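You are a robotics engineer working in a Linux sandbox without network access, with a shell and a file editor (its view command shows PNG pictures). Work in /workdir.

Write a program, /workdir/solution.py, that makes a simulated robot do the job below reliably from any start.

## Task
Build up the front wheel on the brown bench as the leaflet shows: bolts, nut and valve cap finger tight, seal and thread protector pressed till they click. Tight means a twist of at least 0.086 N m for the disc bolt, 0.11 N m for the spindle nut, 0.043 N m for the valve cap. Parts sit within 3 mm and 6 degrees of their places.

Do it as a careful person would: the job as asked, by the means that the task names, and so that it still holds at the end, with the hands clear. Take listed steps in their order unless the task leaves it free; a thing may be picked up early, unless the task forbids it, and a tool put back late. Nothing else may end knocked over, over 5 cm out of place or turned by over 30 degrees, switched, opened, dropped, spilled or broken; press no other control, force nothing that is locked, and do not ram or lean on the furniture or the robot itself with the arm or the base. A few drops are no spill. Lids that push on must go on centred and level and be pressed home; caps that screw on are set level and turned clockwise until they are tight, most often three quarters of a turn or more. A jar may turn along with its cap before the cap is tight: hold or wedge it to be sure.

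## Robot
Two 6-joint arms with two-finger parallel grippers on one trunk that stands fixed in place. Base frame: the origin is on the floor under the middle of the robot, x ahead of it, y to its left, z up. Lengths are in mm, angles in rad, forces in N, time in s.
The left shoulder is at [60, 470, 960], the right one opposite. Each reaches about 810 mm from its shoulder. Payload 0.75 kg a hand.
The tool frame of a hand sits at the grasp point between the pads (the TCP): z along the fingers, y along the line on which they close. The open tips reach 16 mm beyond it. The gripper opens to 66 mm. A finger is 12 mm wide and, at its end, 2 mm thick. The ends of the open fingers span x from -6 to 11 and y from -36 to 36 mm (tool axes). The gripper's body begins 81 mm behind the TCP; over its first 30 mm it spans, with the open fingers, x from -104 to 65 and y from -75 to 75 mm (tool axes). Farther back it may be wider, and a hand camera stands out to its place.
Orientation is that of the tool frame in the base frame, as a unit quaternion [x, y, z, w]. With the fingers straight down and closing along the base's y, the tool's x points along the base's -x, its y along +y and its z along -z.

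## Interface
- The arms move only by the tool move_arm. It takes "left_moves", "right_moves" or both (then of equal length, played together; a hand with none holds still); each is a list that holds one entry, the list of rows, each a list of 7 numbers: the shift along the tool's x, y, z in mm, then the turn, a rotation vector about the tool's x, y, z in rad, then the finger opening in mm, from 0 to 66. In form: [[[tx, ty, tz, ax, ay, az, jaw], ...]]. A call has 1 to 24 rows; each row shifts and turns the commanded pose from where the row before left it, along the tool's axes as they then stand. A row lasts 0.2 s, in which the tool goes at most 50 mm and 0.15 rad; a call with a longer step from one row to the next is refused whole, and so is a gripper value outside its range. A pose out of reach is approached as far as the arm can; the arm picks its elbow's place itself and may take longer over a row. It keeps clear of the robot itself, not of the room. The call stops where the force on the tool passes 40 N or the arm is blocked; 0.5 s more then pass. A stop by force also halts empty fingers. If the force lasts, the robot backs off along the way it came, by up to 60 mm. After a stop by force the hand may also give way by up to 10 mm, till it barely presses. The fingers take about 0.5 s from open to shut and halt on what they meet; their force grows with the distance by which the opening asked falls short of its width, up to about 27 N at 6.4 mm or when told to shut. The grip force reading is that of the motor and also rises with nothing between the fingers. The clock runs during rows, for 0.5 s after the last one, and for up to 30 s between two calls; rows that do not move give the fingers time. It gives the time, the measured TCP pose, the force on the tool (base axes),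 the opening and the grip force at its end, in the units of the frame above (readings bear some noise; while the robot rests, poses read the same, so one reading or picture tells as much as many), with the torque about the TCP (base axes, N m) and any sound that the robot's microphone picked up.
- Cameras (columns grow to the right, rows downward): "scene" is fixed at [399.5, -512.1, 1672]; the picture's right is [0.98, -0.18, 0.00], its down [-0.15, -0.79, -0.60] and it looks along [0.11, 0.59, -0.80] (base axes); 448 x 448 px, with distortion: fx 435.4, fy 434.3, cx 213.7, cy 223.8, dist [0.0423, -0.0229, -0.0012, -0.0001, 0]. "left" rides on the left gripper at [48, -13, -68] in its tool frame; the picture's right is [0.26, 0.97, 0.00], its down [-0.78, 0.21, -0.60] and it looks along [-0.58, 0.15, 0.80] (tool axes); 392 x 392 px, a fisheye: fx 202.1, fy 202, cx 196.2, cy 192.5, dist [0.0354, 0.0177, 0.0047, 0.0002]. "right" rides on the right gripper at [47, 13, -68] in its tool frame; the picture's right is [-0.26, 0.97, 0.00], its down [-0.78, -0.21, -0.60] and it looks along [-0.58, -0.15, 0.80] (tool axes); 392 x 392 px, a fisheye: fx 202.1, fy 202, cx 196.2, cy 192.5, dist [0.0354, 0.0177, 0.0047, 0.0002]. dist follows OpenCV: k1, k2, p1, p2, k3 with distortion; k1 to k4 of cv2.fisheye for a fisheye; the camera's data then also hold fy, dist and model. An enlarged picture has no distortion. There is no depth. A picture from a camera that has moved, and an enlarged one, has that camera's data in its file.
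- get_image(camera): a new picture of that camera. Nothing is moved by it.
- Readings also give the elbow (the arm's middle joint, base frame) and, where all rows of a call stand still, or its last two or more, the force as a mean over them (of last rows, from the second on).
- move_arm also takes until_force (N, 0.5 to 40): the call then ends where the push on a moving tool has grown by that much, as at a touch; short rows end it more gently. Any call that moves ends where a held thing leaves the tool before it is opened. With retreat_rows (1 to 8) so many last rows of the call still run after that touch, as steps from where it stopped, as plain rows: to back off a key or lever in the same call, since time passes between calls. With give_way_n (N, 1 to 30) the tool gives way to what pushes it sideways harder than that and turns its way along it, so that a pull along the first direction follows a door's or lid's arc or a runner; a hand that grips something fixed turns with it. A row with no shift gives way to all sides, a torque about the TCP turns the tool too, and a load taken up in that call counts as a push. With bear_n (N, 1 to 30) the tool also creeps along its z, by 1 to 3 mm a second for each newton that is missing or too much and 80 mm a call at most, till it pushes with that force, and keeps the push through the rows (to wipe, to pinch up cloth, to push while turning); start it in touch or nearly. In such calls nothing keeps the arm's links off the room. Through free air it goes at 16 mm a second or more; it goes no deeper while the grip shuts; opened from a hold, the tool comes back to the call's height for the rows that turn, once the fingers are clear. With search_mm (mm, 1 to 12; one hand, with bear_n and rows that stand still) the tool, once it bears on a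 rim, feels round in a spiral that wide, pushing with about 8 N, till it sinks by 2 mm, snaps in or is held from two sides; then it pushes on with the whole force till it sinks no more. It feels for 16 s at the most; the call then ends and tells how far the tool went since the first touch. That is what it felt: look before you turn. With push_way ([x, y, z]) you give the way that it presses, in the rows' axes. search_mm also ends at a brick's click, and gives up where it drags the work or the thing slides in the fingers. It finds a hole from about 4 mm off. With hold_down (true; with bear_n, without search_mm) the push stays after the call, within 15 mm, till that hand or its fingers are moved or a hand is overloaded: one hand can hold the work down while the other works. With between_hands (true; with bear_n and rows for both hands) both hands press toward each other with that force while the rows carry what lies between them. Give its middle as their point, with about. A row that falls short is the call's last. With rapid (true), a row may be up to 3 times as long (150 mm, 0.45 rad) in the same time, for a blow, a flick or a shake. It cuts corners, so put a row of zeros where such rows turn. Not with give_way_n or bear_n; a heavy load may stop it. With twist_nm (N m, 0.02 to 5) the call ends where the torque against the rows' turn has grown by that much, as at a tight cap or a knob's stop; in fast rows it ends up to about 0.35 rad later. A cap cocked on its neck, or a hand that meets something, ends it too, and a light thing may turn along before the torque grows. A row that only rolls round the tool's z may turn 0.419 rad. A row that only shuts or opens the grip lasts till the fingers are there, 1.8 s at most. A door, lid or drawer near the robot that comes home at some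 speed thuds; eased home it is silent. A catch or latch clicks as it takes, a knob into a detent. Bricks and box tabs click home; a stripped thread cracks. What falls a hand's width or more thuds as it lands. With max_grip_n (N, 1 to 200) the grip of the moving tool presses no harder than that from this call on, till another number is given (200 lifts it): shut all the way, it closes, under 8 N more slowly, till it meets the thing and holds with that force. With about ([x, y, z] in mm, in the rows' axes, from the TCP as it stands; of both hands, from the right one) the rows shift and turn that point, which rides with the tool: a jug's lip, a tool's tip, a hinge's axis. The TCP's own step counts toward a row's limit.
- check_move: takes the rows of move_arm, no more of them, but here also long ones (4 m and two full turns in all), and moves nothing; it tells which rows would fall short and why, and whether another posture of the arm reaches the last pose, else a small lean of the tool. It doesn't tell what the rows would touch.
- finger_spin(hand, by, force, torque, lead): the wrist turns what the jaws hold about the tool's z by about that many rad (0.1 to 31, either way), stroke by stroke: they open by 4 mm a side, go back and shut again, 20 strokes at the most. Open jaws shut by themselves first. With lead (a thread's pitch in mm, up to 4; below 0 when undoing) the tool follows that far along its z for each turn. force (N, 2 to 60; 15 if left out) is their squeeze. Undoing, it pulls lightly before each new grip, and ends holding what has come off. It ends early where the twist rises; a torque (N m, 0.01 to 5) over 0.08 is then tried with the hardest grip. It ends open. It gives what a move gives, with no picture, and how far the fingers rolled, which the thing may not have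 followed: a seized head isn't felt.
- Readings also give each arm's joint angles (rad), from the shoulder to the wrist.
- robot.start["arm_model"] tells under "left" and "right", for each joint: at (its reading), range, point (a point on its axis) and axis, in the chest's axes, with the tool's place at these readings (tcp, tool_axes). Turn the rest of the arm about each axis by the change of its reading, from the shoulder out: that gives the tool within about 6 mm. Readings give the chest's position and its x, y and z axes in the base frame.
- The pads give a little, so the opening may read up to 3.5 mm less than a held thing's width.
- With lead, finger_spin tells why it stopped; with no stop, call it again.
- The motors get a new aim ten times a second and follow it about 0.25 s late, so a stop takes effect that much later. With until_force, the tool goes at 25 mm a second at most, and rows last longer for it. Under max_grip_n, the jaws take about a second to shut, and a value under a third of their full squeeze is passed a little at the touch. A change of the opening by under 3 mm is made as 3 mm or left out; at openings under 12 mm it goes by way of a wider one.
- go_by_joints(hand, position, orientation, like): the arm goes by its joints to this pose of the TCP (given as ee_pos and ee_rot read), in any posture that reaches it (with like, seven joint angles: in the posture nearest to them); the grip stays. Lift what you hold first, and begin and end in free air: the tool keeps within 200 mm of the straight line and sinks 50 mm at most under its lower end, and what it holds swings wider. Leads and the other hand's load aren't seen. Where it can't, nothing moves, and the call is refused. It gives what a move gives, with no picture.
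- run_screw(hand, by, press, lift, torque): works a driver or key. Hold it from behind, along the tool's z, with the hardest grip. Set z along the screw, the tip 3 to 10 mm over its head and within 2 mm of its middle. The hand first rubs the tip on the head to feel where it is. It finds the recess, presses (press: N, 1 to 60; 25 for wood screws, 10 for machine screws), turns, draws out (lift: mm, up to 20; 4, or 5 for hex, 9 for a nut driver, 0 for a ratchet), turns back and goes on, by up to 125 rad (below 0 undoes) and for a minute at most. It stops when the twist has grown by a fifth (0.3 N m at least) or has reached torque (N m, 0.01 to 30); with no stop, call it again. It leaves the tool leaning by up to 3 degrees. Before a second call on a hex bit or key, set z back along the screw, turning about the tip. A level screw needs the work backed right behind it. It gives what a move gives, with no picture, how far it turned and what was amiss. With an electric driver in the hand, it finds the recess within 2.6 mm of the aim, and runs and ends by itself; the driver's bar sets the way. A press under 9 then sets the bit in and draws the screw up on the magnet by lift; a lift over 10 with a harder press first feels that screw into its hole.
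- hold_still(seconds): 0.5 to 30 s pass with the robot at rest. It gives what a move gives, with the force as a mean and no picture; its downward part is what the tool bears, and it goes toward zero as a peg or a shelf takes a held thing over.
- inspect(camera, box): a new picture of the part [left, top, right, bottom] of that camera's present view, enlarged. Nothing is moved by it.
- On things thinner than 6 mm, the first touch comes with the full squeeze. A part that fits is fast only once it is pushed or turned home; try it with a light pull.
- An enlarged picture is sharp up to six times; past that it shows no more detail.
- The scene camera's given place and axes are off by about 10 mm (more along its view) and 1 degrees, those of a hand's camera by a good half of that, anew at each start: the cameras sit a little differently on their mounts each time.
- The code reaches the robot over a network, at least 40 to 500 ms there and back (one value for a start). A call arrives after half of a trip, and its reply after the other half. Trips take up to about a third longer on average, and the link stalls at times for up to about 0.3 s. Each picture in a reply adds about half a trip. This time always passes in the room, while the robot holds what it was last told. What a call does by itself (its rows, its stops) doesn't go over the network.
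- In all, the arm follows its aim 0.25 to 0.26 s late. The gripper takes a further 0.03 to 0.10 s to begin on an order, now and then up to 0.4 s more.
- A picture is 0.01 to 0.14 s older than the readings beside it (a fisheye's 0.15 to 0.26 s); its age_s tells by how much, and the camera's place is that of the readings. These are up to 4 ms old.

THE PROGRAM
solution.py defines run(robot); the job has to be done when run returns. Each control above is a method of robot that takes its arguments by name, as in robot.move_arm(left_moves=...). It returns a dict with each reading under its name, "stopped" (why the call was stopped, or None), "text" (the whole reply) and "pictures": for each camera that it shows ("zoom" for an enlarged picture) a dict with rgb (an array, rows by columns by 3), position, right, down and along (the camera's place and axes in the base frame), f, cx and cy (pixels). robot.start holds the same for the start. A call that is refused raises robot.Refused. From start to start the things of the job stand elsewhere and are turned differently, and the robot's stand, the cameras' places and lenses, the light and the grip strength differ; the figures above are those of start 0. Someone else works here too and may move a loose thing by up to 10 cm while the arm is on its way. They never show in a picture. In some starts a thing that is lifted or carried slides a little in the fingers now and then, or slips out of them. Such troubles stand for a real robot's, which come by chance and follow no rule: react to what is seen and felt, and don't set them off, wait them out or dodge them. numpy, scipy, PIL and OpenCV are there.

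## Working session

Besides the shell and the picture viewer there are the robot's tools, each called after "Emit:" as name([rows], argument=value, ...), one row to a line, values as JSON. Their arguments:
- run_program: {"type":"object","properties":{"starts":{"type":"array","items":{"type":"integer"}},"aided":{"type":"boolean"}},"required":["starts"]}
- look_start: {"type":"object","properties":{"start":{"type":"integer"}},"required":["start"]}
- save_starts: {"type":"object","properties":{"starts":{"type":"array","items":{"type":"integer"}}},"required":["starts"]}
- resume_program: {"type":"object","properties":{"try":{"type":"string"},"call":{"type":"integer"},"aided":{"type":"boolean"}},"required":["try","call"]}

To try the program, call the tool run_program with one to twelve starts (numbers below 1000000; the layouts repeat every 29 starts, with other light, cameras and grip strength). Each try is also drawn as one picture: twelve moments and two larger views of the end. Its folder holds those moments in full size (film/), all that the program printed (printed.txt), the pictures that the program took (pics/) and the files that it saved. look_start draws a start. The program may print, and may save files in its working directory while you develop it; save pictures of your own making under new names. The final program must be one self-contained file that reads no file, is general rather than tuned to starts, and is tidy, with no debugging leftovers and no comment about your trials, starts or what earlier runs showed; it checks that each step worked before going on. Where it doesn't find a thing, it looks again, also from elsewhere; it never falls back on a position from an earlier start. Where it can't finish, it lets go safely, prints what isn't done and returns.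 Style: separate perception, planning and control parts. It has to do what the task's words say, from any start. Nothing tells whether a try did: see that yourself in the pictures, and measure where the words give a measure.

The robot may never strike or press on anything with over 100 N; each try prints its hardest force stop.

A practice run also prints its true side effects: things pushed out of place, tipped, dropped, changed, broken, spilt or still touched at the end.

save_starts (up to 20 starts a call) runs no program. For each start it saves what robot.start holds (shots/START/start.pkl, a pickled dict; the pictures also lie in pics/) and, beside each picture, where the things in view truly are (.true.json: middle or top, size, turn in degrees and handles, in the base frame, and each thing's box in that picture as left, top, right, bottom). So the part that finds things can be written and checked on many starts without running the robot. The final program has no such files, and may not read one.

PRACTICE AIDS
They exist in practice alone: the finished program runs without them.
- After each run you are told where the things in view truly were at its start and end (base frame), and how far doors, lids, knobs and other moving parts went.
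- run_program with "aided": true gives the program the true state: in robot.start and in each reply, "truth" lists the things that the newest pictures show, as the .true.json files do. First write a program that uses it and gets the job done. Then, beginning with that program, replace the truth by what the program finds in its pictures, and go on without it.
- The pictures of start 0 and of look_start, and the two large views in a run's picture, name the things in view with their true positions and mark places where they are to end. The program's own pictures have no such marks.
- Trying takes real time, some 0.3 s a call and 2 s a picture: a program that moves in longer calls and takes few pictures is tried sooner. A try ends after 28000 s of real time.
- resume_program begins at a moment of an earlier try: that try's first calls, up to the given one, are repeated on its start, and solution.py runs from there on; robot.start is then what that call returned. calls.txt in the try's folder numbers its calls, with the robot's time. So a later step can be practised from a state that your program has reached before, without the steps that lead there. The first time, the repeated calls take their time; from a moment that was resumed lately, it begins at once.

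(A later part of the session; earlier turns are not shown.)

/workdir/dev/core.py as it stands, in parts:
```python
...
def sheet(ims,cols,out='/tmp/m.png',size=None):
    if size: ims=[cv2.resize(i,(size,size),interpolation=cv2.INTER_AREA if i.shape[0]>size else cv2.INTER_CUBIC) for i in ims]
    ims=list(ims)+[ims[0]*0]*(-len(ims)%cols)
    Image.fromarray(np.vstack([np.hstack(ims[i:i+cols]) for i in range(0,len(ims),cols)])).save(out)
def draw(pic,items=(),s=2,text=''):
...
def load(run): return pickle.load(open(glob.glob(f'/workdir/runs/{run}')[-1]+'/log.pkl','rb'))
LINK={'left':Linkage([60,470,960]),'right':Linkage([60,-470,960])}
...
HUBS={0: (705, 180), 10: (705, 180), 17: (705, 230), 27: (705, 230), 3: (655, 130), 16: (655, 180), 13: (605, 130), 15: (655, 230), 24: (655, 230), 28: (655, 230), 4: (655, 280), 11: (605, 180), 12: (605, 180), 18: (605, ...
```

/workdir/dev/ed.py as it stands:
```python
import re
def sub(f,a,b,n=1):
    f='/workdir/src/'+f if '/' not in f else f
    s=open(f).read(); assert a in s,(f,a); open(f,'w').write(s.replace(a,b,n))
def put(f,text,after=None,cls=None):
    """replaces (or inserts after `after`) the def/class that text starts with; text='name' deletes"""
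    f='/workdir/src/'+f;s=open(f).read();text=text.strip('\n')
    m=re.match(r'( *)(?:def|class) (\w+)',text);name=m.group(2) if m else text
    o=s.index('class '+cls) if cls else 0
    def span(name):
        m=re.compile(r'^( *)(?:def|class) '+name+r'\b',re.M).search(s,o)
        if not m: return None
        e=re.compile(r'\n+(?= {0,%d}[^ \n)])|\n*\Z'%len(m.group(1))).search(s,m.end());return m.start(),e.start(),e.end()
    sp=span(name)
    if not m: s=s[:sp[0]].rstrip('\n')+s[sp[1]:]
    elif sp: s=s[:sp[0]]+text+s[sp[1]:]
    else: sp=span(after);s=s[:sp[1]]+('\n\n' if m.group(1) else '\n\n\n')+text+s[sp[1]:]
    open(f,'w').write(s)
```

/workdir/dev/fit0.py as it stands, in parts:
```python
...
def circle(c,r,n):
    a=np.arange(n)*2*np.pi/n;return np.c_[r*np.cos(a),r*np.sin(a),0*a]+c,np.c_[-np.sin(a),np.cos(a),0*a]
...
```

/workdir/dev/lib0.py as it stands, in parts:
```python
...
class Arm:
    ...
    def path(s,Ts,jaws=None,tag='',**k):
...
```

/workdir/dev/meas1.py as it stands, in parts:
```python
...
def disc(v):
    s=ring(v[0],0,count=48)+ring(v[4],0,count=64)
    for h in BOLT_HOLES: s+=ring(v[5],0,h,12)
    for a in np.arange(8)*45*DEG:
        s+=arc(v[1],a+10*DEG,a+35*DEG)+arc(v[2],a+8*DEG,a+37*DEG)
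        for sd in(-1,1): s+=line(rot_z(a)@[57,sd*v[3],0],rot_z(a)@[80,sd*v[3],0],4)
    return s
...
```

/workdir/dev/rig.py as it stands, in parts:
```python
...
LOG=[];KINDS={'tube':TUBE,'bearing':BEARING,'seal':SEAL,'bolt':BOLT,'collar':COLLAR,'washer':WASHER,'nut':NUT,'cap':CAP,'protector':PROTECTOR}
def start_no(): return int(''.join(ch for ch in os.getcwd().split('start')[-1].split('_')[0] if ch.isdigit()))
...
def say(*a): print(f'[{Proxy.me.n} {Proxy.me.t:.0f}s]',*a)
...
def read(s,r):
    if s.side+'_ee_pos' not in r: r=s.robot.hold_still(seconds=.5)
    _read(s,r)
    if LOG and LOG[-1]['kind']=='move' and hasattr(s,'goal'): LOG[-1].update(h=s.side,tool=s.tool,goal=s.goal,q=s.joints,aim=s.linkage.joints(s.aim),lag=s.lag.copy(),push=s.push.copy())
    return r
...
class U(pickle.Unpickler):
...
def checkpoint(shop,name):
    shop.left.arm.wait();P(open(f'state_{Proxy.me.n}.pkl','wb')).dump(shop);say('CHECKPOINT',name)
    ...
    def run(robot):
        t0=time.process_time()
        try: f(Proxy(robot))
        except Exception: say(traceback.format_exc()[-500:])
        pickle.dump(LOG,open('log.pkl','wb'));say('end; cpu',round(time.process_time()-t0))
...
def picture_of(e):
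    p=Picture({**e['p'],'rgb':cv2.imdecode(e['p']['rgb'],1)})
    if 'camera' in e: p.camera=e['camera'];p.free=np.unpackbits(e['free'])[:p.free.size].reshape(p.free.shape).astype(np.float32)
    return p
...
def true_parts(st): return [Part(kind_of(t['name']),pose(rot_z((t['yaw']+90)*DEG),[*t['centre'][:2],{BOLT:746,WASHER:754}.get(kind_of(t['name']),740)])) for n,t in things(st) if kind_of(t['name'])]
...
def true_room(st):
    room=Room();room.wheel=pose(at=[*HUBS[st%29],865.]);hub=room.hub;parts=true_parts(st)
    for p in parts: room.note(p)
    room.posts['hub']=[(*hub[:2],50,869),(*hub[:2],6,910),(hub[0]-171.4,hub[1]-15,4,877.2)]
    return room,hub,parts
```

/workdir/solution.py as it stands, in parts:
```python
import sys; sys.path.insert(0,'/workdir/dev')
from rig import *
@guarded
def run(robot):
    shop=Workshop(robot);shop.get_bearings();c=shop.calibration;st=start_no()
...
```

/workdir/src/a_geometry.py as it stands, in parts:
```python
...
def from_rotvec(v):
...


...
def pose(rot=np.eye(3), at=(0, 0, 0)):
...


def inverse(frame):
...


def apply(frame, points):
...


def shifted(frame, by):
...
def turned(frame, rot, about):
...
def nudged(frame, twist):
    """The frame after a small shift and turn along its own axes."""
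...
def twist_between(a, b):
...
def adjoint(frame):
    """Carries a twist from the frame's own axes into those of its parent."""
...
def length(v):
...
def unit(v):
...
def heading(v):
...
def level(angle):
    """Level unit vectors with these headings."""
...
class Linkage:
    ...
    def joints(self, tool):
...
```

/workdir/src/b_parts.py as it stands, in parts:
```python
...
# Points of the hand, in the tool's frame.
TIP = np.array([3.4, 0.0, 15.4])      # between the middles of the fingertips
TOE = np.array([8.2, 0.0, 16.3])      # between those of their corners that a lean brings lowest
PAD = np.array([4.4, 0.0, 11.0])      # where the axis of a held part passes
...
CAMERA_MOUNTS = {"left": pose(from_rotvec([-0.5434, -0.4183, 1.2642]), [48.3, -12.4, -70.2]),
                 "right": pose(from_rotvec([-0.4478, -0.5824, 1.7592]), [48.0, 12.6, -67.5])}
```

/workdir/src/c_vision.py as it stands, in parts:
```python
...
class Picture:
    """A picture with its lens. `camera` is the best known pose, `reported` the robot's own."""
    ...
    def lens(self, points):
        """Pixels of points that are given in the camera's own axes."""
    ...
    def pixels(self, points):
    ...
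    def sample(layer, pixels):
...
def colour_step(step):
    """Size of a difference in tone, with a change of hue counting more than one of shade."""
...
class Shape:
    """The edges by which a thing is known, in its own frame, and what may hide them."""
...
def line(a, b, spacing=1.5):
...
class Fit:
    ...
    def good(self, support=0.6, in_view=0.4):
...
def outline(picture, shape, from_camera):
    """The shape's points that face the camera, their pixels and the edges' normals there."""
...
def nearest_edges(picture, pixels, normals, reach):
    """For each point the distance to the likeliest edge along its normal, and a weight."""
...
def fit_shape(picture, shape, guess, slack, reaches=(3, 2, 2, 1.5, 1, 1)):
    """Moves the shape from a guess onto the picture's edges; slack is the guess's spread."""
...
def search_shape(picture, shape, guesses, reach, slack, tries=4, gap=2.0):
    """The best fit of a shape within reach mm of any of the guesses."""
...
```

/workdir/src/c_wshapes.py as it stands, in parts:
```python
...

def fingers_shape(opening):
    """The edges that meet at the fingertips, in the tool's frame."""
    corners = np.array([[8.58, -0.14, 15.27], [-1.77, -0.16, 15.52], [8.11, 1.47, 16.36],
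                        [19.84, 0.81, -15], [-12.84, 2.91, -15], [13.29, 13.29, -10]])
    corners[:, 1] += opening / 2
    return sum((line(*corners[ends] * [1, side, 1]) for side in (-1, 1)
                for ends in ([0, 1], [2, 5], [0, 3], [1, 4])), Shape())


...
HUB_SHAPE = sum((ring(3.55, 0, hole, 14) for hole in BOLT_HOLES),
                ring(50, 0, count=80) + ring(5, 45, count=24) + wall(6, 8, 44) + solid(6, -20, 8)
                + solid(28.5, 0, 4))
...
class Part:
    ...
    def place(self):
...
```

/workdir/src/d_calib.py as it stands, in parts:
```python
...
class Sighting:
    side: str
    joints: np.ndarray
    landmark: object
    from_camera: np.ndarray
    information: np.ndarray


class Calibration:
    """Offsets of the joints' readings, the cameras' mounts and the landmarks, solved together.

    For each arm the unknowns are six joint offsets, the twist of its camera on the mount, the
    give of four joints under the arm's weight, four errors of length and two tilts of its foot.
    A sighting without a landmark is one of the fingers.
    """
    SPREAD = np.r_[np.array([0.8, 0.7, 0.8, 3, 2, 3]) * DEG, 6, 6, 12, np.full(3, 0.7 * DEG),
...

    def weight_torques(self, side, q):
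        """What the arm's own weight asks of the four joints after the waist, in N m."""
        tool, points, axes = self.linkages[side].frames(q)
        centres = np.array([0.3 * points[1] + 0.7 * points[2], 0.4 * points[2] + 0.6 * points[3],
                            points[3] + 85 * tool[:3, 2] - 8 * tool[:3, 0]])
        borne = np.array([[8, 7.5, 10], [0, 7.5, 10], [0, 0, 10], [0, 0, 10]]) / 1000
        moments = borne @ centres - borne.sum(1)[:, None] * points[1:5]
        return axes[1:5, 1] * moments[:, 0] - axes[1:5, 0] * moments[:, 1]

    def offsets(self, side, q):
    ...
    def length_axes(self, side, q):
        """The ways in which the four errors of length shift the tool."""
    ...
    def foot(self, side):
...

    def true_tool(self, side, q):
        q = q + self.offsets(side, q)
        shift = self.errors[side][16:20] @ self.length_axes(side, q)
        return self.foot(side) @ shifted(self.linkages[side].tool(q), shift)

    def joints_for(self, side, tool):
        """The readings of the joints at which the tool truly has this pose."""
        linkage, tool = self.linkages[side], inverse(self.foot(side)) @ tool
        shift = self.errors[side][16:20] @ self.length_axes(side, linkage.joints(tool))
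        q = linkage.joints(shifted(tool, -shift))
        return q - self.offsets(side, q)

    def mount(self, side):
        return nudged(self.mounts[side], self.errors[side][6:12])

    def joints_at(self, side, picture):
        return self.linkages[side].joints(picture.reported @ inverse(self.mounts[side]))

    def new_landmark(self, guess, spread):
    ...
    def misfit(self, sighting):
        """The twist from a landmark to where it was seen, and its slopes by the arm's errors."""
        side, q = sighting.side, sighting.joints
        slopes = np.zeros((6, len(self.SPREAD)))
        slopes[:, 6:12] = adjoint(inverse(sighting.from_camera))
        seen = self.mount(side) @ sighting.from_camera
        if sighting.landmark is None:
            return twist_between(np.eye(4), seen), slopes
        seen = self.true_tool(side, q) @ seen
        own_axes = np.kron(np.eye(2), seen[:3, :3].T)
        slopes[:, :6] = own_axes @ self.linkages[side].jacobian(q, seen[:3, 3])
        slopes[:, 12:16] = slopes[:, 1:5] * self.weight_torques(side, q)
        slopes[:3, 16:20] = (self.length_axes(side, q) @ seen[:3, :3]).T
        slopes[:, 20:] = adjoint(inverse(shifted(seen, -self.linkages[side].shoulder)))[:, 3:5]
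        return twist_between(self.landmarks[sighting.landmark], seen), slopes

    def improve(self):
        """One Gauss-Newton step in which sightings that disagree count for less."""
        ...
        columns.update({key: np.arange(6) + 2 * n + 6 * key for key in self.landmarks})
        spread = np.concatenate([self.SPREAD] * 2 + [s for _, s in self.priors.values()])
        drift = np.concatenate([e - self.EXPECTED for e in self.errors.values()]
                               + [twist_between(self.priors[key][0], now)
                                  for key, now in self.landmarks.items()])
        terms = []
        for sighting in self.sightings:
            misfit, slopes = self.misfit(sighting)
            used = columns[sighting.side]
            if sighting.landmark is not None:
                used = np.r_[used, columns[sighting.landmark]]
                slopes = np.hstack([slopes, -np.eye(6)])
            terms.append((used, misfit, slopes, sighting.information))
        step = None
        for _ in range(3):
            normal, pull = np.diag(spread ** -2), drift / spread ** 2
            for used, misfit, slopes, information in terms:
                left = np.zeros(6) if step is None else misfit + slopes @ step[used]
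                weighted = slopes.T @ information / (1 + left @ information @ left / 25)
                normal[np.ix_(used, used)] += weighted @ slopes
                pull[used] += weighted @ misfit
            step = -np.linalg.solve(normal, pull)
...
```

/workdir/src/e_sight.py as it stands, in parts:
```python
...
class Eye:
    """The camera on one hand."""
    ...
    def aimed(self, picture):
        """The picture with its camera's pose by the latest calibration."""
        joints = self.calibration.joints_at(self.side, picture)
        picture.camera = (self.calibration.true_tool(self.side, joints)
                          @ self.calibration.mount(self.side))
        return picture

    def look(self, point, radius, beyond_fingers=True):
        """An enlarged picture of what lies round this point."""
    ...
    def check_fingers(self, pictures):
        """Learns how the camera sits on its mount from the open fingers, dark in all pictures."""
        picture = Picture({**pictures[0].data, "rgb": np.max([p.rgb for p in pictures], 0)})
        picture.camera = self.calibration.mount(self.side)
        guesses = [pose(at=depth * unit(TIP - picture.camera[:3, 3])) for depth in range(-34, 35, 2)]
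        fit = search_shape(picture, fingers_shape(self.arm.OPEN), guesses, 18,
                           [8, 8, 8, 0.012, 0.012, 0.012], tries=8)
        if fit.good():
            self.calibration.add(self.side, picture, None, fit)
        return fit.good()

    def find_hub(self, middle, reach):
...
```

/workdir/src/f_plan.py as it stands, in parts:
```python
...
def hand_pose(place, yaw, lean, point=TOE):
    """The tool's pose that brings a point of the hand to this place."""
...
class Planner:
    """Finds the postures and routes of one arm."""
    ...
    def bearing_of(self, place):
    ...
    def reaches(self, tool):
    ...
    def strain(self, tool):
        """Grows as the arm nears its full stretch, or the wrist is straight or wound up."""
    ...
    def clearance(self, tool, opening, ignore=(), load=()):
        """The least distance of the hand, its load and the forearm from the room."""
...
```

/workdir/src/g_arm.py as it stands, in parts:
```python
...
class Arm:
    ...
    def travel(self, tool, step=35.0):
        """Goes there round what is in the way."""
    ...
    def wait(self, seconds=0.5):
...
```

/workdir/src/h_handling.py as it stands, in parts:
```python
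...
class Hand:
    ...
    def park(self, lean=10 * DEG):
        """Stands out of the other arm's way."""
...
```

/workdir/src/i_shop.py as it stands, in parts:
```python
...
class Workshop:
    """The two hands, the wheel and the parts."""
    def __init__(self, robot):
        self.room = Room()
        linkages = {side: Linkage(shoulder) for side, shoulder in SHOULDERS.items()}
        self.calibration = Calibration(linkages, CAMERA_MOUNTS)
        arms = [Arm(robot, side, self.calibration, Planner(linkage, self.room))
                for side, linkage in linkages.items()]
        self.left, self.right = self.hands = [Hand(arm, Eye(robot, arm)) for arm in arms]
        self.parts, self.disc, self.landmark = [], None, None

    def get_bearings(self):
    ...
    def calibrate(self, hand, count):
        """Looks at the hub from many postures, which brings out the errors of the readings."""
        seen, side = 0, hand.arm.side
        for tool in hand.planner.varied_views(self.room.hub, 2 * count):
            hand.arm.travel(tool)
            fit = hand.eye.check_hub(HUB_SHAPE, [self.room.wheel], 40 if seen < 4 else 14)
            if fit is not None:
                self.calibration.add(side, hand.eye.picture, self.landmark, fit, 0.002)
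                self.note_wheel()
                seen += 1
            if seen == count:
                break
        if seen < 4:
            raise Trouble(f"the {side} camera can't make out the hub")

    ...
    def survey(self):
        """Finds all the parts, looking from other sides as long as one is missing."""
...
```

View /tmp/m.png

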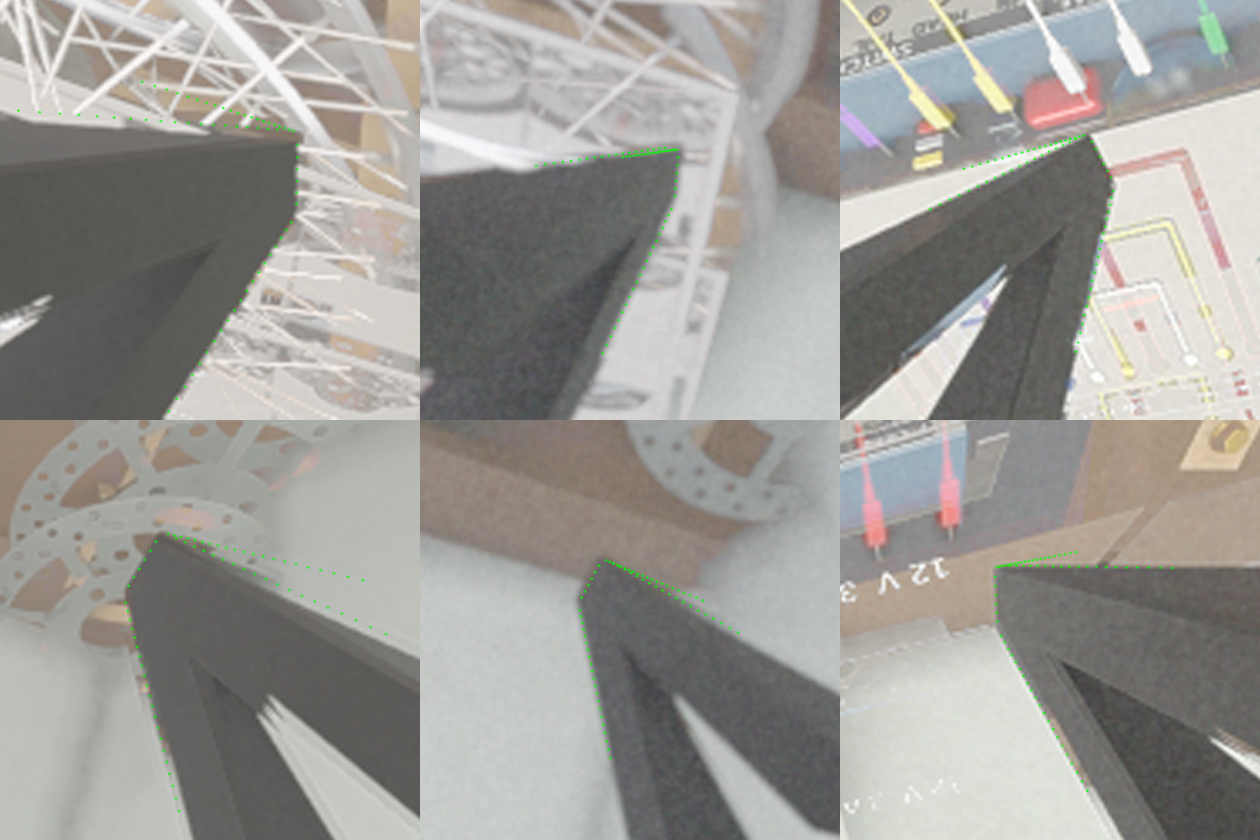

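```bash
cd /workdir/dev; cat > fing2.py <<'E'
from rig import *
from scipy.optimize import least_squares
V0=np.array([[8.58,-.14,15.27],[-1.77,-.16,15.52],[8.11,1.47,16.36],[-12.84,2.91,-15],[13.29,13.29,-10]])
ED=((0,1,8),(2,4,16),(1,3,20),(0,2,2))
def pts(V,w):
    P=[]
    for sg in(-1,1):
        v=(V+[0,w/2,0])*[1,sg,1]
        for a,b,n in ED: P.append(np.c_[v[a]+(np.arange(n)[:,None]+1)/(n+1)*(v[b]-v[a]),np.tile(unit(v[b]-v[a]),(n,1))])
    return np.vstack(P)
G={}
for st in (0,1,2,3,4,5,6,9):
    L=load(f'039_start{st}')
    for h in LINK:
        if st not in(0,2,6,9): G[st,h]=[(picture_of(e),66) for e in L if e['kind']=='pic' and e['h']==h and 'fingers' in e['where']][:2]
for st in (0,2,6,9):
    X=[e for e in load(f'040_start{st}') if e['kind']=='pic' and e['h']=='x'];G[st,'right']=[(picture_of(X[0]),66)];G[st,'left']=[(picture_of(X[-1]),66)]
for st in (0,8):
    for e in load(f'006_start{st}'):
        if e['tag']=='fing' and e['r'][e['h']+'_gripper_width']>25: G.setdefault((st,e['h']),[]).append((Picture(e['p']),e['r'][e['h']+'_gripper_width']))
K=list(G);M={}
for k in K:
    p,w=max(G[k],key=lambda x:x[1]);p.camera=CAMERA_MOUNTS[k[1]]
    f=search_shape(p,Shape(pts(V0,w)),[pose(at=d*unit(TIP-p.camera[:3,3])) for d in range(-34,35,2)],18,[8,8,8,.012,.012,.012],tries=8);M[k]=twist_between(p.camera,inverse(f.from_camera))
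x=np.r_[V0.ravel(),np.concatenate([M[k] for k in K])]
for reach in (2,1.5,1,1):
    obs=[]
    for i,k in enumerate(K):
        for p,w in G[k]:
            _,px,n=outline(p,Shape(pts(x[:15].reshape(5,3),w)),inverse(nudged(CAMERA_MOUNTS[k[1]],x[15+6*i:21+6*i])));d,wt=nearest_edges(p,px,n,reach);obs.append((i,p,w,px+d[:,None]*n,n,wt))
    def res(x):
        V=x[:15].reshape(5,3);m=x[15:].reshape(-1,6);C=[inverse(nudged(CAMERA_MOUNTS[k[1]],m[i])) for i,k in enumerate(K)];P={w:pts(V,w)[:,:3] for w in {o[2] for o in obs}}
        return np.concatenate([((p.lens(apply(C[i],P[w]))-t)*n).sum(1)*wt/.3 for i,p,w,t,n,wt in obs]+[((V-V0)/[[.01,1,.01],[1,1,1],[1,1,1],[5,5,.01],[5,5,.01]]).ravel(),(m[:,3:]/.008).ravel()])
    r=least_squares(res,x,loss='soft_l1',max_nfev=5,x_scale='jac');x=r.x
print(x[:15].reshape(5,3),np.median(abs(r.fun))*.3,{round(o[2]) for o in obs})
m=x[15:].reshape(-1,6);print(m.mean(0)/[1,1,1,DEG,DEG,DEG],m.std(0)/[1,1,1,DEG,DEG,DEG])
print(np.array([apply(nudged(CAMERA_MOUNTS[k[1]],m[i])@inverse(nudged(CAMERA_MOUNTS[k[1]],M[k])),TIP)-TIP for i,k in enumerate(K)]).T)
print(np.median(r.fun[:len(obs)*92].reshape(-1,92),0)*.3)
E
time python3 fing2.py
```

```text
[[  8.58   0.22  15.27]
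 [ -1.14   0.02  14.9 ]
 [  8.65   1.75  15.25]
 [-11.66   2.87 -15.  ]
 [ 13.83  12.26 -10.  ]] 0.1289534371980508 {40, 66}
[ 0.6   1.75 -0.11 -0.07 -0.08 -0.11] [3.11 2.69 8.16 0.61 0.41 0.42]
[[ 0.74  0.77  0.68  0.82  0.65  0.75  0.71  0.87  0.83  0.67  0.79  0.36  0.68  0.93  0.65  0.75  0.73  0.84]
 [-0.05  0.12 -0.14  0.05 -0.1   0.11 -0.06  0.05  0.16 -0.04  0.14 -0.09  0.06 -0.08  0.13 -0.16 -0.12  0.16]
 [-1.42 -1.44 -1.45 -1.83 -1.29 -1.45 -1.5  -1.67 -1.65 -1.35 -1.28 -0.76 -1.43 -1.91 -1.26 -1.56 -1.41 -1.38]]
[ 0.02  0.02 -0.04  0.02 -0.03 -0.   -0.    0.04 -0.1   0.07  0.08  0.    0.01  0.04  0.01  0.01  0.04  0.04  0.04 -0.04  0.    0.01  0.02  0.01 -0.01 -0.01  0.04 -0.02  0.01  0.03  0.02  0.07 -0.02
 -0.04 -0.13  0.01 -0.03 -0.   -0.04 -0.02 -0.03 -0.04  0.    0.04 -0.07 -0.09 -0.04 -0.05 -0.04 -0.   -0.01 -0.03  0.    0.   -0.   -0.    0.    0.03  0.    0.01 -0.01  0.   -0.    0.06 -0.01 -0.01
  0.    0.05  0.01  0.01  0.01  0.01  0.   -0.06 -0.02 -0.03  0.01  0.   -0.01 -0.01  0.01  0.02  0.02  0.03  0.02 -0.   -0.03 -0.05  0.01 -0.03 -0.02 -0.04]
real	0m15.369s
user	0m15.718s
sys	0m1.172s
```

```bash
cd /workdir/dev; python3 - <<'E'
from ed import *
put('c_wshapes.py','''
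def fingers_shape(opening):
    """The outline of the fingertips as the camera sees it, in the tool's frame."""
    corners = np.array([[7.83, 0.22, 16.47], [-1.89, 0.02, 16.1], [7.9, 1.75, 16.45],
                        [-12.41, 2.87, -13.8], [13.08, 12.26, -8.8]]) + [0, opening / 2, 0]
    return sum((line(*corners[ends] * [1, side, 1]) for side in (-1, 1)
                for ends in ([0, 1], [2, 4], [1, 3])), Shape())
''')
sub('b_parts.py','[3.4, 0.0, 15.4]','[3.0, 0.0, 16.2]');sub('b_parts.py','[8.2, 0.0, 16.3]','[7.9, 0.0, 16.5]')
f='d_calib.py'
s=open('/workdir/src/'+f).read()
a=s.index('    """Offsets of the joints');b=s.index('    def weight_torques')
s=s[:a]+'''    """The errors of the arms' readings and the poses of the landmarks, solved together.

    For each arm the unknowns are six joint offsets, the twist of the hand on the wrist, the give
    of four joints under the arm's weight, four errors of length and two tilts of its foot.
    """
    SPREAD = np.r_[np.array([0.8, 0.7, 0.8, 3, 2, 3]) * DEG, 1, 0.5, 1.5, np.full(3, 0.5 * DEG),
                   np.array([0.03, 0.05, 0.15, 0.1]) * DEG, 1.5, 1.5, 1, 1, np.full(2, 0.5 * DEG)]
    EXPECTED = np.r_[np.zeros(12), np.array([0, 0, -0.18, -0.11]) * DEG, np.zeros(6)]
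    JITTER = np.diag(np.r_[np.full(3, 0.2), np.full(3, 0.08 * DEG)] ** 2)

    def __init__(self, linkages):
        self.linkages, self.mounts = linkages, dict(CAMERA_MOUNTS)
        self.errors = {side: self.EXPECTED.copy() for side in linkages}
        self.landmarks, self.priors, self.sightings = {}, {}, []

'''+s[b:]
open('/workdir/src/'+f,'w').write(s)
put(f,'''
    def true_tool(self, side, q):
        q, errors = q + self.offsets(side, q), self.errors[side]
        tool = shifted(self.linkages[side].tool(q), errors[16:20] @ self.length_axes(side, q))
        return nudged(self.foot(side) @ tool, errors[6:12])
''')
put(f,'''
    def joints_for(self, side, tool):
        """The readings of the joints at which the tool truly has this pose."""
        linkage, errors = self.linkages[side], self.errors[side]
        tool = nudged(inverse(self.foot(side)) @ tool, -errors[6:12])
        shift = errors[16:20] @ self.length_axes(side, linkage.joints(tool))
        q = linkage.joints(shifted(tool, -shift))
        return q - self.offsets(side, q)
''')
put(f,'mount')
sub(f,'inverse(self.mounts[side])','inverse(CAMERA_MOUNTS[side])')
put(f,'''
    def add(self, side, picture, landmark, fit, size_doubt):
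        depth = np.r_[inverse(fit.from_camera)[:3, 3], 0, 0, 0] * size_doubt
        doubt = self.JITTER + np.outer(depth, depth)
        information = fit.information @ np.linalg.inv(np.eye(6) + doubt @ fit.information)
        self.sightings.append(Sighting(side, self.joints_at(side, picture), landmark,
                                       self.mounts[side] @ fit.from_camera, information))
        for _ in range(2):
            self.improve()
''')
sub(f,'    from_camera: np.ndarray\n','    from_tool: np.ndarray\n')
sub(f,'''        slopes[:, 6:12] = adjoint(inverse(sighting.from_camera))
        seen = self.mount(side) @ sighting.from_camera
        if sighting.landmark is None:
            return twist_between(np.eye(4), seen), slopes
        seen = self.true_tool(side, q) @ seen
''','''        slopes[:, 6:12] = adjoint(inverse(sighting.from_tool))
        seen = self.true_tool(side, q) @ sighting.from_tool
''')
sub(f,'''            used = columns[sighting.side]
            if sighting.landmark is not None:
                used = np.r_[used, columns[sighting.landmark]]
                slopes = np.hstack([slopes, -np.eye(6)])
            terms.append((used, misfit, slopes, sighting.information))
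''','''            used = np.r_[columns[sighting.side], columns[sighting.landmark]]
            terms.append((used, misfit, np.hstack([slopes, -np.eye(6)]), sighting.information))
''')
sub(f,'    landmark: object\n','    landmark: int\n')
f='e_sight.py'
sub(f,'self.calibration.mount(self.side)','self.calibration.mounts[self.side]',9)
sub(f,'            self.calibration.add(self.side, picture, None, fit)','            self.calibration.mounts[self.side] = inverse(fit.from_camera)')
sub(f,'''        if fit.good():
            self.calibration.mounts''','''        if fit.good(0.8):
            self.calibration.mounts''');sub(f,'        return fit.good()\n','        return fit.good(0.8)\n')
sub('i_shop.py','Calibration(linkages, CAMERA_MOUNTS)','Calibration(linkages)');sub('i_shop.py','fit, 0.002','fit, 0.004')
E
cat > cal5.py <<'E'
from rig import *
for st in (0,2,6,9):
    c=Calibration(LINK);k=c.new_landmark(pose(at=[*HUBS[st],865.]),[30,30,.3,1e-3,1e-3,.1])
    for e in load(f'040_start{st}'):
        if e['kind']!='pic': continue
        if e['h']=='x':
            E=Eye.__new__(Eye);E.side='right' if e['n']<15 else 'left';E.calibration=c;E.arm=Arm;print(E.check_fingers([picture_of(e)]),end=' ')
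        if 'calibrate' in e['where'] and e['fits'][0][4]>.7:
            p=picture_of(e);c.add(e['h'],p,k,fit_shape(p,HUB_SHAPE,p.camera@e['fits'][0][3],[10,10,10,.05,.05,.05]),.004)
    print(st,c.landmarks[k][:3,3]-[*HUBS[st],865],*[np.median([abs(c.misfit(s)[0])/[1,1,1,DEG,DEG,DEG] for s in c.sightings if s.side==h],0) for h in LINK])
    for h in LINK: e=c.errors[h];print('  ',e[:6]/DEG,e[6:9],e[9:12]/DEG,e[16:20],e[20:]/DEG)
E
python3 cal5.py
```

```text
True True 0 [-0.12  4.6  -0.02] [0.04 0.1  0.09 0.07 0.13 0.1 ] [0.44 0.28 0.38 0.04 0.06 0.1 ]
   [-0.45 -0.3  -0.14  2.04  0.64  3.5 ] [-1.48 -0.85 -1.18] [ 0.13 -0.86 -0.05] [ 0.62 -0.05  0.18  0.25] [0.3  0.43]
   [ 0.46  0.15 -0.66 -0.67  0.09 -0.66] [ 0.04  0.12 -1.28] [ 0.36 -0.11  0.02] [0.9  0.92 0.4  0.01] [0.04 0.16]
True True True 2 [-1.34  3.46  0.08] [0.1  0.18 0.21 0.03 0.03 0.06] [0.71 0.81 0.67 0.04 0.03 0.12]
   [ 0.87 -0.58 -0.37 -1.08  1.47 -4.77] [ 0.21 -0.44 -0.68] [ 0.01 -0.4   0.19] [-0.41 -0.54 -0.31 -0.69] [-0.18  0.76]
   [-0.55 -0.32 -0.42  2.94 -0.52 -2.5 ] [ 0.41 -0.48 -1.68] [ 0.02 -0.35 -0.13] [-0.6  -0.68  0.04 -0.16] [0.15 0.35]
True True 6 [-0.72 -5.99  0.04] [0.2  0.24 0.22 0.07 0.16 0.11] [0.15 0.16 0.17 0.04 0.08 0.04]
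   [ 1.06 -0.25 -0.35 -4.07 -0.52  0.52] [ 0.11 -0.33 -1.67] [-0.02 -0.01  0.02] [-1.1  -0.38 -1.2  -0.42] [-0.17  0.33]
   [-0.02  0.38 -0.04 -1.59  1.88 -1.03] [ 0.39  0.37 -1.04] [ 0.39  0.32 -0.22] [-0.52 -0.75  1.12 -0.01] [-0.24 -0.43]
True True 9 [ 1.61 10.61  0.04] [0.2  0.17 0.24 0.03 0.06 0.03] [0.23 0.46 0.31 0.04 0.01 0.02]
   [-1.51 -0.38 -0.13  6.63 -0.25 -0.56] [ 0.91  0.34 -1.25] [ 0.02 -0.28 -0.08] [-0.86  0.55 -0.4  -0.51] [0.62 0.14]
   [-0.69  0.11 -0.13  3.6  -1.82  1.84] [-0.39  0.1  -0.67] [-0.28  0.14 -0.06] [0.46 0.11 0.07 0.05] [ 0.2  -0.09]
```

```bash
cd /workdir; sed -i 's/EXPECTED = np.r_\[np.zeros(12), /EXPECTED = np.r_[np.zeros(8), -1.3, np.zeros(3), /' src/d_calib.py; for r in 015 019 020 022; do echo "== $r"; tail -n +3 runs/${r}_start8/solution.py | cut -c1-330; done; tail -12 runs/020_start8/printed.txt | cut -c1-200
```

```text
== 015
def run(robot):
    L,R=setup(robot);L.jaw=0
    old=[e for e in load('008_start8') if e['kind']=='move' and e['r']['time_s']<192.5][-1];L.aim=old['cmd'];L.lag=np.array([-4,-8,-1,15,-2,-8])*1e-3
    T0=shifted(L.tool,[-.5,.2,0]);C=np.array([555,230,0.])
    def rep(tag): print(tag,apply(L.tool,TIP),L.F[2],L.M[2],L.w,tr(scene(robot,[555,230,885],35,tag),'bearing')[0][0][2:],tr(LOG[-1]['truth'],'bearing')[0][1:3])
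    L.lean_on(shifted(T0,-25*UP),-2*UP,step=2);rep('at')
    now=lambda a:turned(shifted(T0,(L.tool[2,3]-T0[2,3])*UP),rot_z(a*DEG),C)
    for a in [25,-25]*9:
        if apply(L.tool,TIP)[2]<873: break
        L.lean_on(now(a),-10*UP,pt=TIP);rep(str(a))
    L.lean_on(now(0),-1*UP)
    L.grip(44);rep('open')
    L.go(shifted(T0,30*UP),step=10);L.grip(66);L.zoom([555,230,870],45,'after');print(tr(L.truth,'bearing'))
    dump()
== 019
def run(robot):
    L,R=setup(robot)
    at=lambda z,a=0:tip_pose(np.array([555,230,z]),-.45+a*DEG,15*DEG,PUSH)
    L.go(at(915),jaw=24);print(L.settle(at(884),n=6))
    def rep(tag): print(tag,apply(L.tool,PUSH),L.F[2],L.M[2],L.w,tr(scene(robot,[555,230,875],35,tag),'bearing')[0][0][2:],tr(LOG[-1]['truth'],'bearing')[0][1:3])
    z=lambda:apply(L.tool,PUSH)[2]
    L.go(at(880))
    for f in (4,12,18,24):
        L.lean_on(at(z()),-f*UP);rep(f'f{f}')
    for a in [25,-25]*6:
        if z()<861: break
        L.lean_on(at(z(),a),-18*UP);rep(str(a))
    L.lean_on(at(z()),-2*UP)
    L.go(at(935),step=10);L.grip(66);L.zoom([555,230,870],45,'after');print(tr(L.truth,'bearing'))
    dump()
== 020
def run(robot):
    L,R=setup(robot);G=np.array([7,0,14.5])
    at=lambda z,a=0,pt=G:tip_pose(np.array([555,230,z]),-.45+a*DEG,15*DEG,pt)
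    L.go(at(915),jaw=46);print(L.settle(at(877),n=8,ztol=.8));L.grip(0,3)
    def rep(tag): print(tag,apply(L.tool,G),L.F[2],L.M[2],L.w,tr(scene(robot,[555,230,875],35,tag),'bearing')[0][0][2:],tr(LOG[-1]['truth'],'bearing')[0][1:3])
    z=lambda pt=G:apply(L.tool,pt)[2]
    for a in [25,-25]*4:
        if z(PUSH)<869.8: break
        L.lean_on(at(z(),a),-10*UP,pt=G);rep(str(a))
    L.lean_on(at(z()),-1*UP);L.grip(46);L.go(at(890));L.grip(24);L.settle(at(873,0,PUSH),n=6);rep('top')
    for f in (4,12,18,24):
        L.lean_on(at(z(PUSH),0,PUSH),-f*UP);rep(f'f{f}')
    for a in [25,-25]*3:
        if z(PUSH)<861: break
        if L.lean_on(at(z(PUSH),a,PUSH),-14*UP)['stopped']: break
        rep(str(a))
    L.go(at(935),step=10);L.grip(66);L.zoom([555,230,870],45,'after');print(tr(L.truth,'bearing'))
    dump()
== 022
def run(robot):
    L,R=setup(robot);hub=np.array([555.,230,865]);lean=15*DEG
    L.grip(29,3);L.grip(29,2);print(L.w,L.r['left_grip_force']);held=inverse(L.tool)@pose(rot_z(-1.369),[293.2,-126,740]);L.shift(40*UP,step=10);print(L.w,L.r['left_grip_force'])
    def rep(tag): print(tag,apply(L.tool,PUSH),L.F[2],L.w,tr(scene(robot,[555,230,875],35,tag),'seal'),tr(LOG[-1]['truth'],'bearing'))
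    T=pose(rot_z(-.45),[555,230,869])@inverse(held);foot=held[:3,3]
    travel(L,shifted(T,55*UP),z=945);L.settle(shifted(T,45*UP),tol=2);L.zoom([555,230,915],40,'over');print(L.settle(shifted(T,1.5*UP),pt=foot,tol=.6,ztol=1,n=15,step=8));rep('at')
    L.grip(44);rep('open');L.shift(60*UP,step=10);L.grip(66);L.zoom([555,230,870],45,'after')
    at=lambda z,a=0,pt=PUSH:tip_pose(np.array([555,230,z]),-.45+a*DEG,15*DEG,pt)
    L.go(at(915),jaw=27);L.settle(at(880),n=6);L.go(at(872))
    for f in (4,8,12,16,20,24,28):
        L.lean_on(at(apply(L.tool,PUSH)[2]),-f*UP);rep(f'f{f}')
    L.go(at(935),step=10);L.grip(66);L.zoom([555,230,870],45,'after');print(tr(L.truth,'seal'))
    dump()
top [556.62 228.59 876.86] 7.2 -0.01 23.8 [870.0] (-73.0, 1)
f4 [556.49 228.61 876.86] 9.6 0.0 23.8 [869.0] (-73.0, 1)
f12 [556.03 228.75 875.96] 16.0 -0.08 23.8 [869.0] (-73.0, 3)
f18 [556.06 228.62 875.36] 23.2 0.03 23.8 [868.0] (-73.0, 4)
f24 [556.05 228.62 875.06] 29.4 -0.01 23.8 [868.0] (-73.0, 4)
25 [551.04 230.03 874.06] 21.0 -0.19 23.8 [867.0] (-72.0, 5)
-25 [547.24 232.54 872.51] 25.6 0.32 23.0 [866.0] (-76.0, 4)
25 [546.58 229.52 870.01] 24.2 -0.28 23.5 [864.0] (-74.0, 4)
-25 [549.61 231.32 868.12] 24.0 0.08 23.5 [861.0] (-77.0, 4)
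25 [548.4  230.76 865.07] 23.6 -0.26 23.2 [859.0] (-75.0, 4)
-25 [552.93 229.63 863.9 ] 22.2 0.21 23.8 [857.0] (-78.0, 3)
[([555.0, 230.0, 857.0], -78.0, 3, [850.0, 864.0])]
```

```bash
cd /workdir/dev; python3 - <<'E'
from ed import *
f='f_plan.py'
put(f,'''
def grip_pose(axis, toe, yaw, lean, roll=0.0):
    """The tool's pose with the pads at an upright axis and the toes at this height."""
    tool = hand_pose([axis[0], axis[1], 0], yaw, lean, PAD)
    tool = shifted(tool, (toe - apply(tool, TOE)[2]) * UP)
    return turned(tool, from_rotvec(roll * level(yaw)), apply(tool, PAD)) if roll else tool
''')
E
cat > plan4.py <<'E'
from rig import *
for st in (6,26,5,1,8,21,23):
    room,hub,parts=true_room(st)
    for p in parts:
        if p.kind in(CAP,PROTECTOR) or p.kind is NUT and st in(1,21):
            out=[]
            for h in LINK:
                P=Planner(LINK[h],room);b=P.bearing_of(p.place)
                for yaw,lean,roll in product(range(-170,171,10),(-10,0,10,20,30,40,50),(0,-15,15,-30,30)):
                    T=grip_pose(p.place,740+p.kind.toe+abs(roll*DEG)*(p.kind.width/2+2),b+yaw*DEG,lean*DEG,roll*DEG)
                    if P.reaches(T): out.append((round(P.clearance(T,p.kind.width+10,['bench',p]),1),h[0],round(b/DEG+yaw),lean,roll,round(P.strain(T),1)))
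            B=[max(o for o in out if abs(o[4])==r) for r in(0,15,30)]
            if B[0][0]<12: print(st,p.kind.name,(p.place-hub)[:2],*[' '.join(map(str,b)) for b in B],sep=' | ')
E
time python3 plan4.py
```

```text
6 | thread protector | [-282.  120.] | -0.3 l 1 20 0 3.3 | 9.0 l -89 50 15 1.7 | 8.7 l -49 40 -30 1.6
6 | valve cap | [-290.  -55.] | -8.9 l 75 50 0 1.3 | -4.4 r 82 40 -15 1.4 | -4.9 r 12 20 30 0.6
26 | thread protector | [-272.  139.] | 0.8 l -64 30 0 2.1 | 12.4 l -84 50 15 1.7 | 12.1 l -34 30 -30 1.5
26 | valve cap | [-295.  -34.] | -6.9 l 6 10 0 0.7 | -7.0 l 6 10 15 0.7 | -7.7 r 33 30 30 1.1
5 | thread protector | [-252.  125.] | -9.4 l -43 30 0 2.6 | 4.4 l -33 50 -15 2.0 | 5.1 l -33 50 -30 1.7
1 | spindle nut | [-255.  -93.] | -7.0 r 27 40 0 1.0 | -3.2 l 42 50 15 1.1 | -0.7 l 32 50 30 1.0
21 | spindle nut | [-232. -118.] | -11.3 l 10 50 0 1.6 | -12.5 r 17 50 15 1.2 | -12.7 l 20 50 30 1.1
real	0m19.174s
user	0m19.079s
sys	0m0.072s
```

```bash
cd /workdir/dev; python3 - <<'E'
from rig import *
ims=[]
for run,K in(('039_start1',NUT),('040_start9',NUT),('040_start6',CAP),('039_start5',PROTECTOR)):
    st=int(run[9:]);t=[t for t in true_parts(st) if t.kind is K][0];hub=np.r_[HUBS[st],0]
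    E=sorted([e for e in load(run) if e['kind']=='pic' and e['where'] in('look','survey/scan/look')],key=lambda e:length(t.place-e['at']))
    for e in E[:2]:
        p=picture_of(e);im=draw(p,[(K.shape,t.pose)],1,run);eye=p.camera[:3,3]
        a,b=np.meshgrid(np.arange(0,360,1.)*DEG,np.arange(0,360,1.)*DEG);n=level(a)*np.cos(b)[...,None]+np.sin(b)[...,None]*UP;X=hub+245*level(a)+810*UP+40*n
        m=abs((unit(X-eye)*n).sum(-1))<.008
        for u in p.pixels(X[m]): cv2.circle(im,tuple(np.clip(u,-99,999).astype(int).tolist()),1,(0,255,255),-1)
        for u in p.pixels(np.linspace([180,-600,833],[180,600,833],300)): cv2.circle(im,tuple(np.clip(u,-99,999).astype(int).tolist()),1,(255,0,255),-1)
        ims.append(im)
sheet(ims[::2]+ims[1::2],4,size=370)
print(sorted([(round(length(p.place[:2]-HUBS[st])),st,p.kind.name[-3:]) for st in range(29) for p in true_parts(st)])[:32])
E
```

```text
[(233, 27, 'nut'), (260, 12, 'nut'), (260, 21, 'nut'), (266, 19, 'nut'), (267, 9, 'nut'), (271, 1, 'nut'), (280, 13, 'nut'), (281, 5, 'tor'), (284, 22, 'nut'), (295, 6, 'cap'), (297, 26, 'cap'), (302, 10, 'nut'), (304, 25, 'nut'), (305, 24, 'cap'), (305, 26, 'tor'), (306, 6, 'tor'), (307, 12, 'tor'), (307, 17, 'cap'), (308, 4, 'nut'), (311, 19, 'cap'), (312, 18, 'nut'), (314, 11, 'tor'), (315, 16, 'nut'), (315, 28, 'nut'), (317, 12, 'lar'), (318, 4, 'cap'), (319, 20, 'cap'), (320, 13, 'lar'), (320, 15, 'ing'), (321, 15, 'cap'), (322, 27, 'cap'), (323, 3, 'cap')]
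```

View /tmp/m.png

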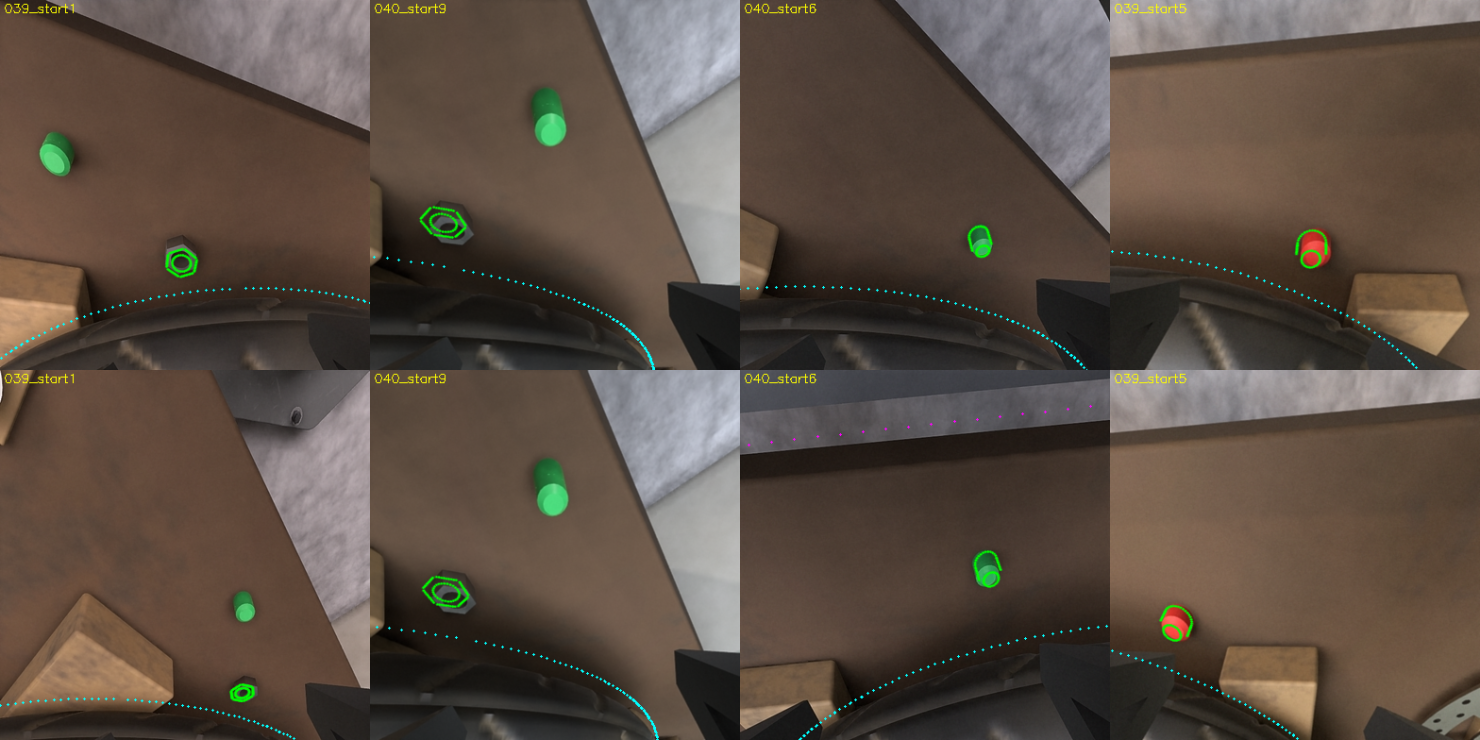

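```bash
cd /workdir/dev; cat > geo1.py <<'E'
from rig import *
OFF={'040_start0':[-1.2,4.45],'040_start2':[1.34,6.48],'040_start6':[.74,-5.55],'040_start9':[1.73,7.93],'039_start5':[0,4]}
bs=np.arange(-60,240,6.);ds=np.arange(-22,10,.5);A=np.zeros((len(bs),len(ds)));N=A*0;mos=[]
g=np.arange(-330,331,1.);G=np.stack([*np.meshgrid(g[g<160],g,indexing='ij')],-1)
for run,o in OFF.items():
    hub=np.r_[np.array(HUBS[int(run[9:])])+o,0]
    for e in [e for e in load(run) if e['kind']=='pic' and (e['where'] in('look','survey/scan/look') or 'find_hub/look' in e['where'])][:60]:
        p=picture_of(e);eye=p.camera[:3,3]
        a,b=np.meshgrid(np.arange(0,360,.5)*DEG,bs*DEG);n=level(a)*np.cos(b)[...,None]+np.sin(b)[...,None]*UP;X=hub+245*level(a)+810*UP+35*n
        m=abs((unit(X-eye)*n).sum(-1))<.02;u=p.pixels(X[m][:,None]+(ds+5)[:,None]*n[m][:,None])
        if m.any():
            c=colour_step(np.gradient(p.sample(p.tone,u),axis=1));f=p.sample(p.free,u).min(1)[:,None];np.add.at(A,np.nonzero(m)[0],np.minimum(c,8)*f);np.add.at(N,np.nonzero(m)[0],f)
        if run=='040_start6':
            u=p.pixels(np.dstack([G,G[...,0]*0+770])+hub);v=p.sample(p.rgb,u).astype(np.float16);Y=np.dstack([G,G[...,0]*0+770])+hub
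            t=(810-770)/(eye[2]-770);occ=abs(length((Y+(eye-Y)*t-hub)[...,:2])-245)<40
            v[(p.sample(p.free,u)<1)|occ|(length(Y-e['at'])>170)]=np.nan;mos.append(v)
A/=N+1e-9
print([(int(b),float(ds[a.argmax()])+40) for b,a,n in zip(bs,A,N) if n[0]>20])
M=np.nan_to_num(np.nanmean(np.array(mos),0,dtype=np.float32)).astype(np.uint8)
for k in range(30,661,50): M[:,k]=M[:,k]//2+90
for k in range(30,490,50): M[k]=M[k]//2+90
Image.fromarray(cv2.resize(M[::-1,::-1],None,fx=1.6,fy=1.6)).save('/tmp/m.png')
E
python3 geo1.py 2>/dev/null
```

```text
[(-60, 31.5), (-54, 32.5), (-48, 32.5), (-42, 33.0), (-36, 33.0), (-30, 33.5), (-24, 34.0), (-18, 35.0), (-12, 35.5), (30, 35.0), (36, 31.5), (42, 24.5), (48, 18.0), (54, 46.0), (60, 26.0), (102, 18.0), (168, 29.0), (174, 25.5), (180, 26.0), (186, 22.5), (192, 41.5), (198, 39.5), (204, 21.5), (210, 28.0), (216, 33.5), (222, 35.0), (228, 20.0), (234, 20.5)]
```

View /tmp/m.png

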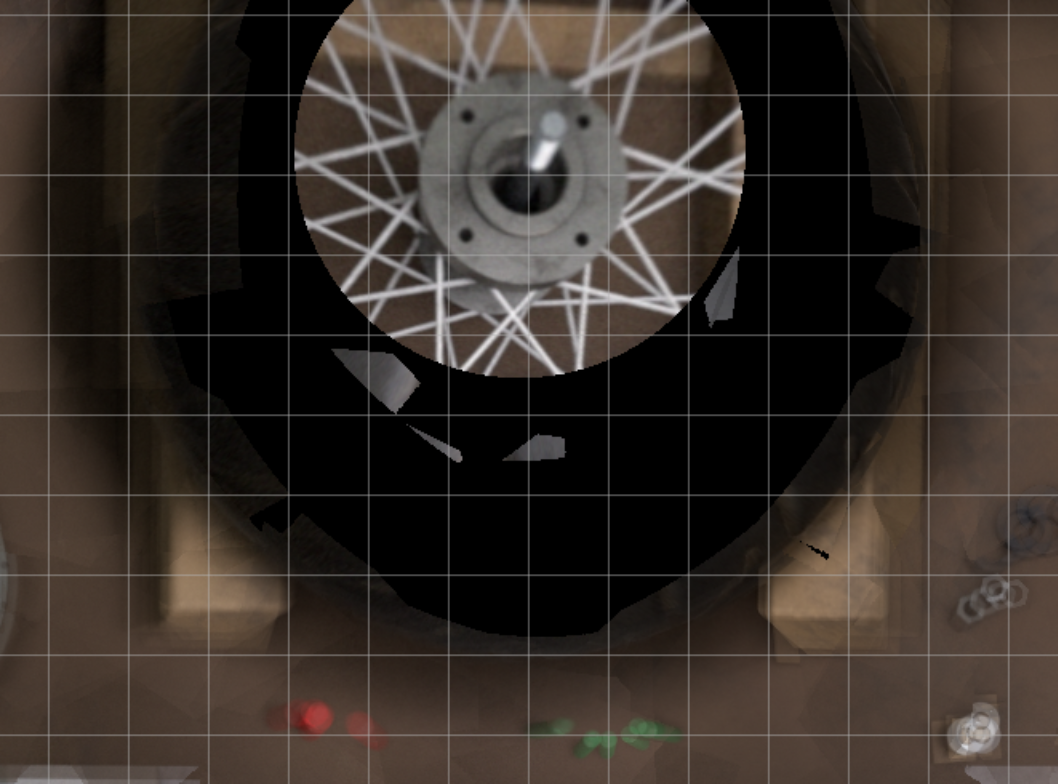

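```bash
cd /workdir; cat > solution.py <<'E'
import sys; sys.path.insert(0,'/workdir/dev')
from rig import *
@guarded
def run(robot):
    shop=Workshop(robot);shop.get_bearings();c=shop.calibration;st=start_no()
    say(shop.room.hub-[*HUBS[st%29],865],round(heading(shop.room.wheel[:3,0])/DEG,2),*[np.median([abs(c.misfit(s)[0])/[1,1,1,DEG,DEG,DEG] for s in c.sightings if s.side==h],0) for h in LINK],len(c.sightings))
    shop.survey();TP=true_parts(st)
    say(len(shop.parts),*[p.kind.name.split()[-1][:3]+'%.0f'%min([length(p.place-t.place) for t in TP if t.kind is p.kind]+[999]) for p in shop.parts],shop.disc[:3,3],round(heading(shop.disc[:3,0])/DEG-90))
    checkpoint(shop,'survey');hub=shop.room.hub;L,R=shop.hands
    if st!=6: return
    L.park()
    for x,y,z,yaw,lean in((-245,-300,860,70,50),(-270,-230,880,70,50),(-120,-330,870,50,55),(-250,-120,900,60,30)):
        T=hand_pose([hub[0]+x,hub[1]+y,z],yaw*DEG,lean*DEG)
        if R.planner.reaches(T): R.arm.travel(T);R.eye.look(hub+[-290,0,-40],130)
    L.arm.jaw=24;R.park();R.arm.travel(hand_pose([430,-160,1010],80*DEG,62*DEG))
    for yaw in(0,-90,90,-45):
        L.arm.travel(hand_pose([430,170,900],yaw*DEG,0));L.arm.wait();R.eye.look(L.arm.at([0,0,-70]),150);LOG[-1]['other']=L.arm.tool
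E
```

```text
(no output)
```

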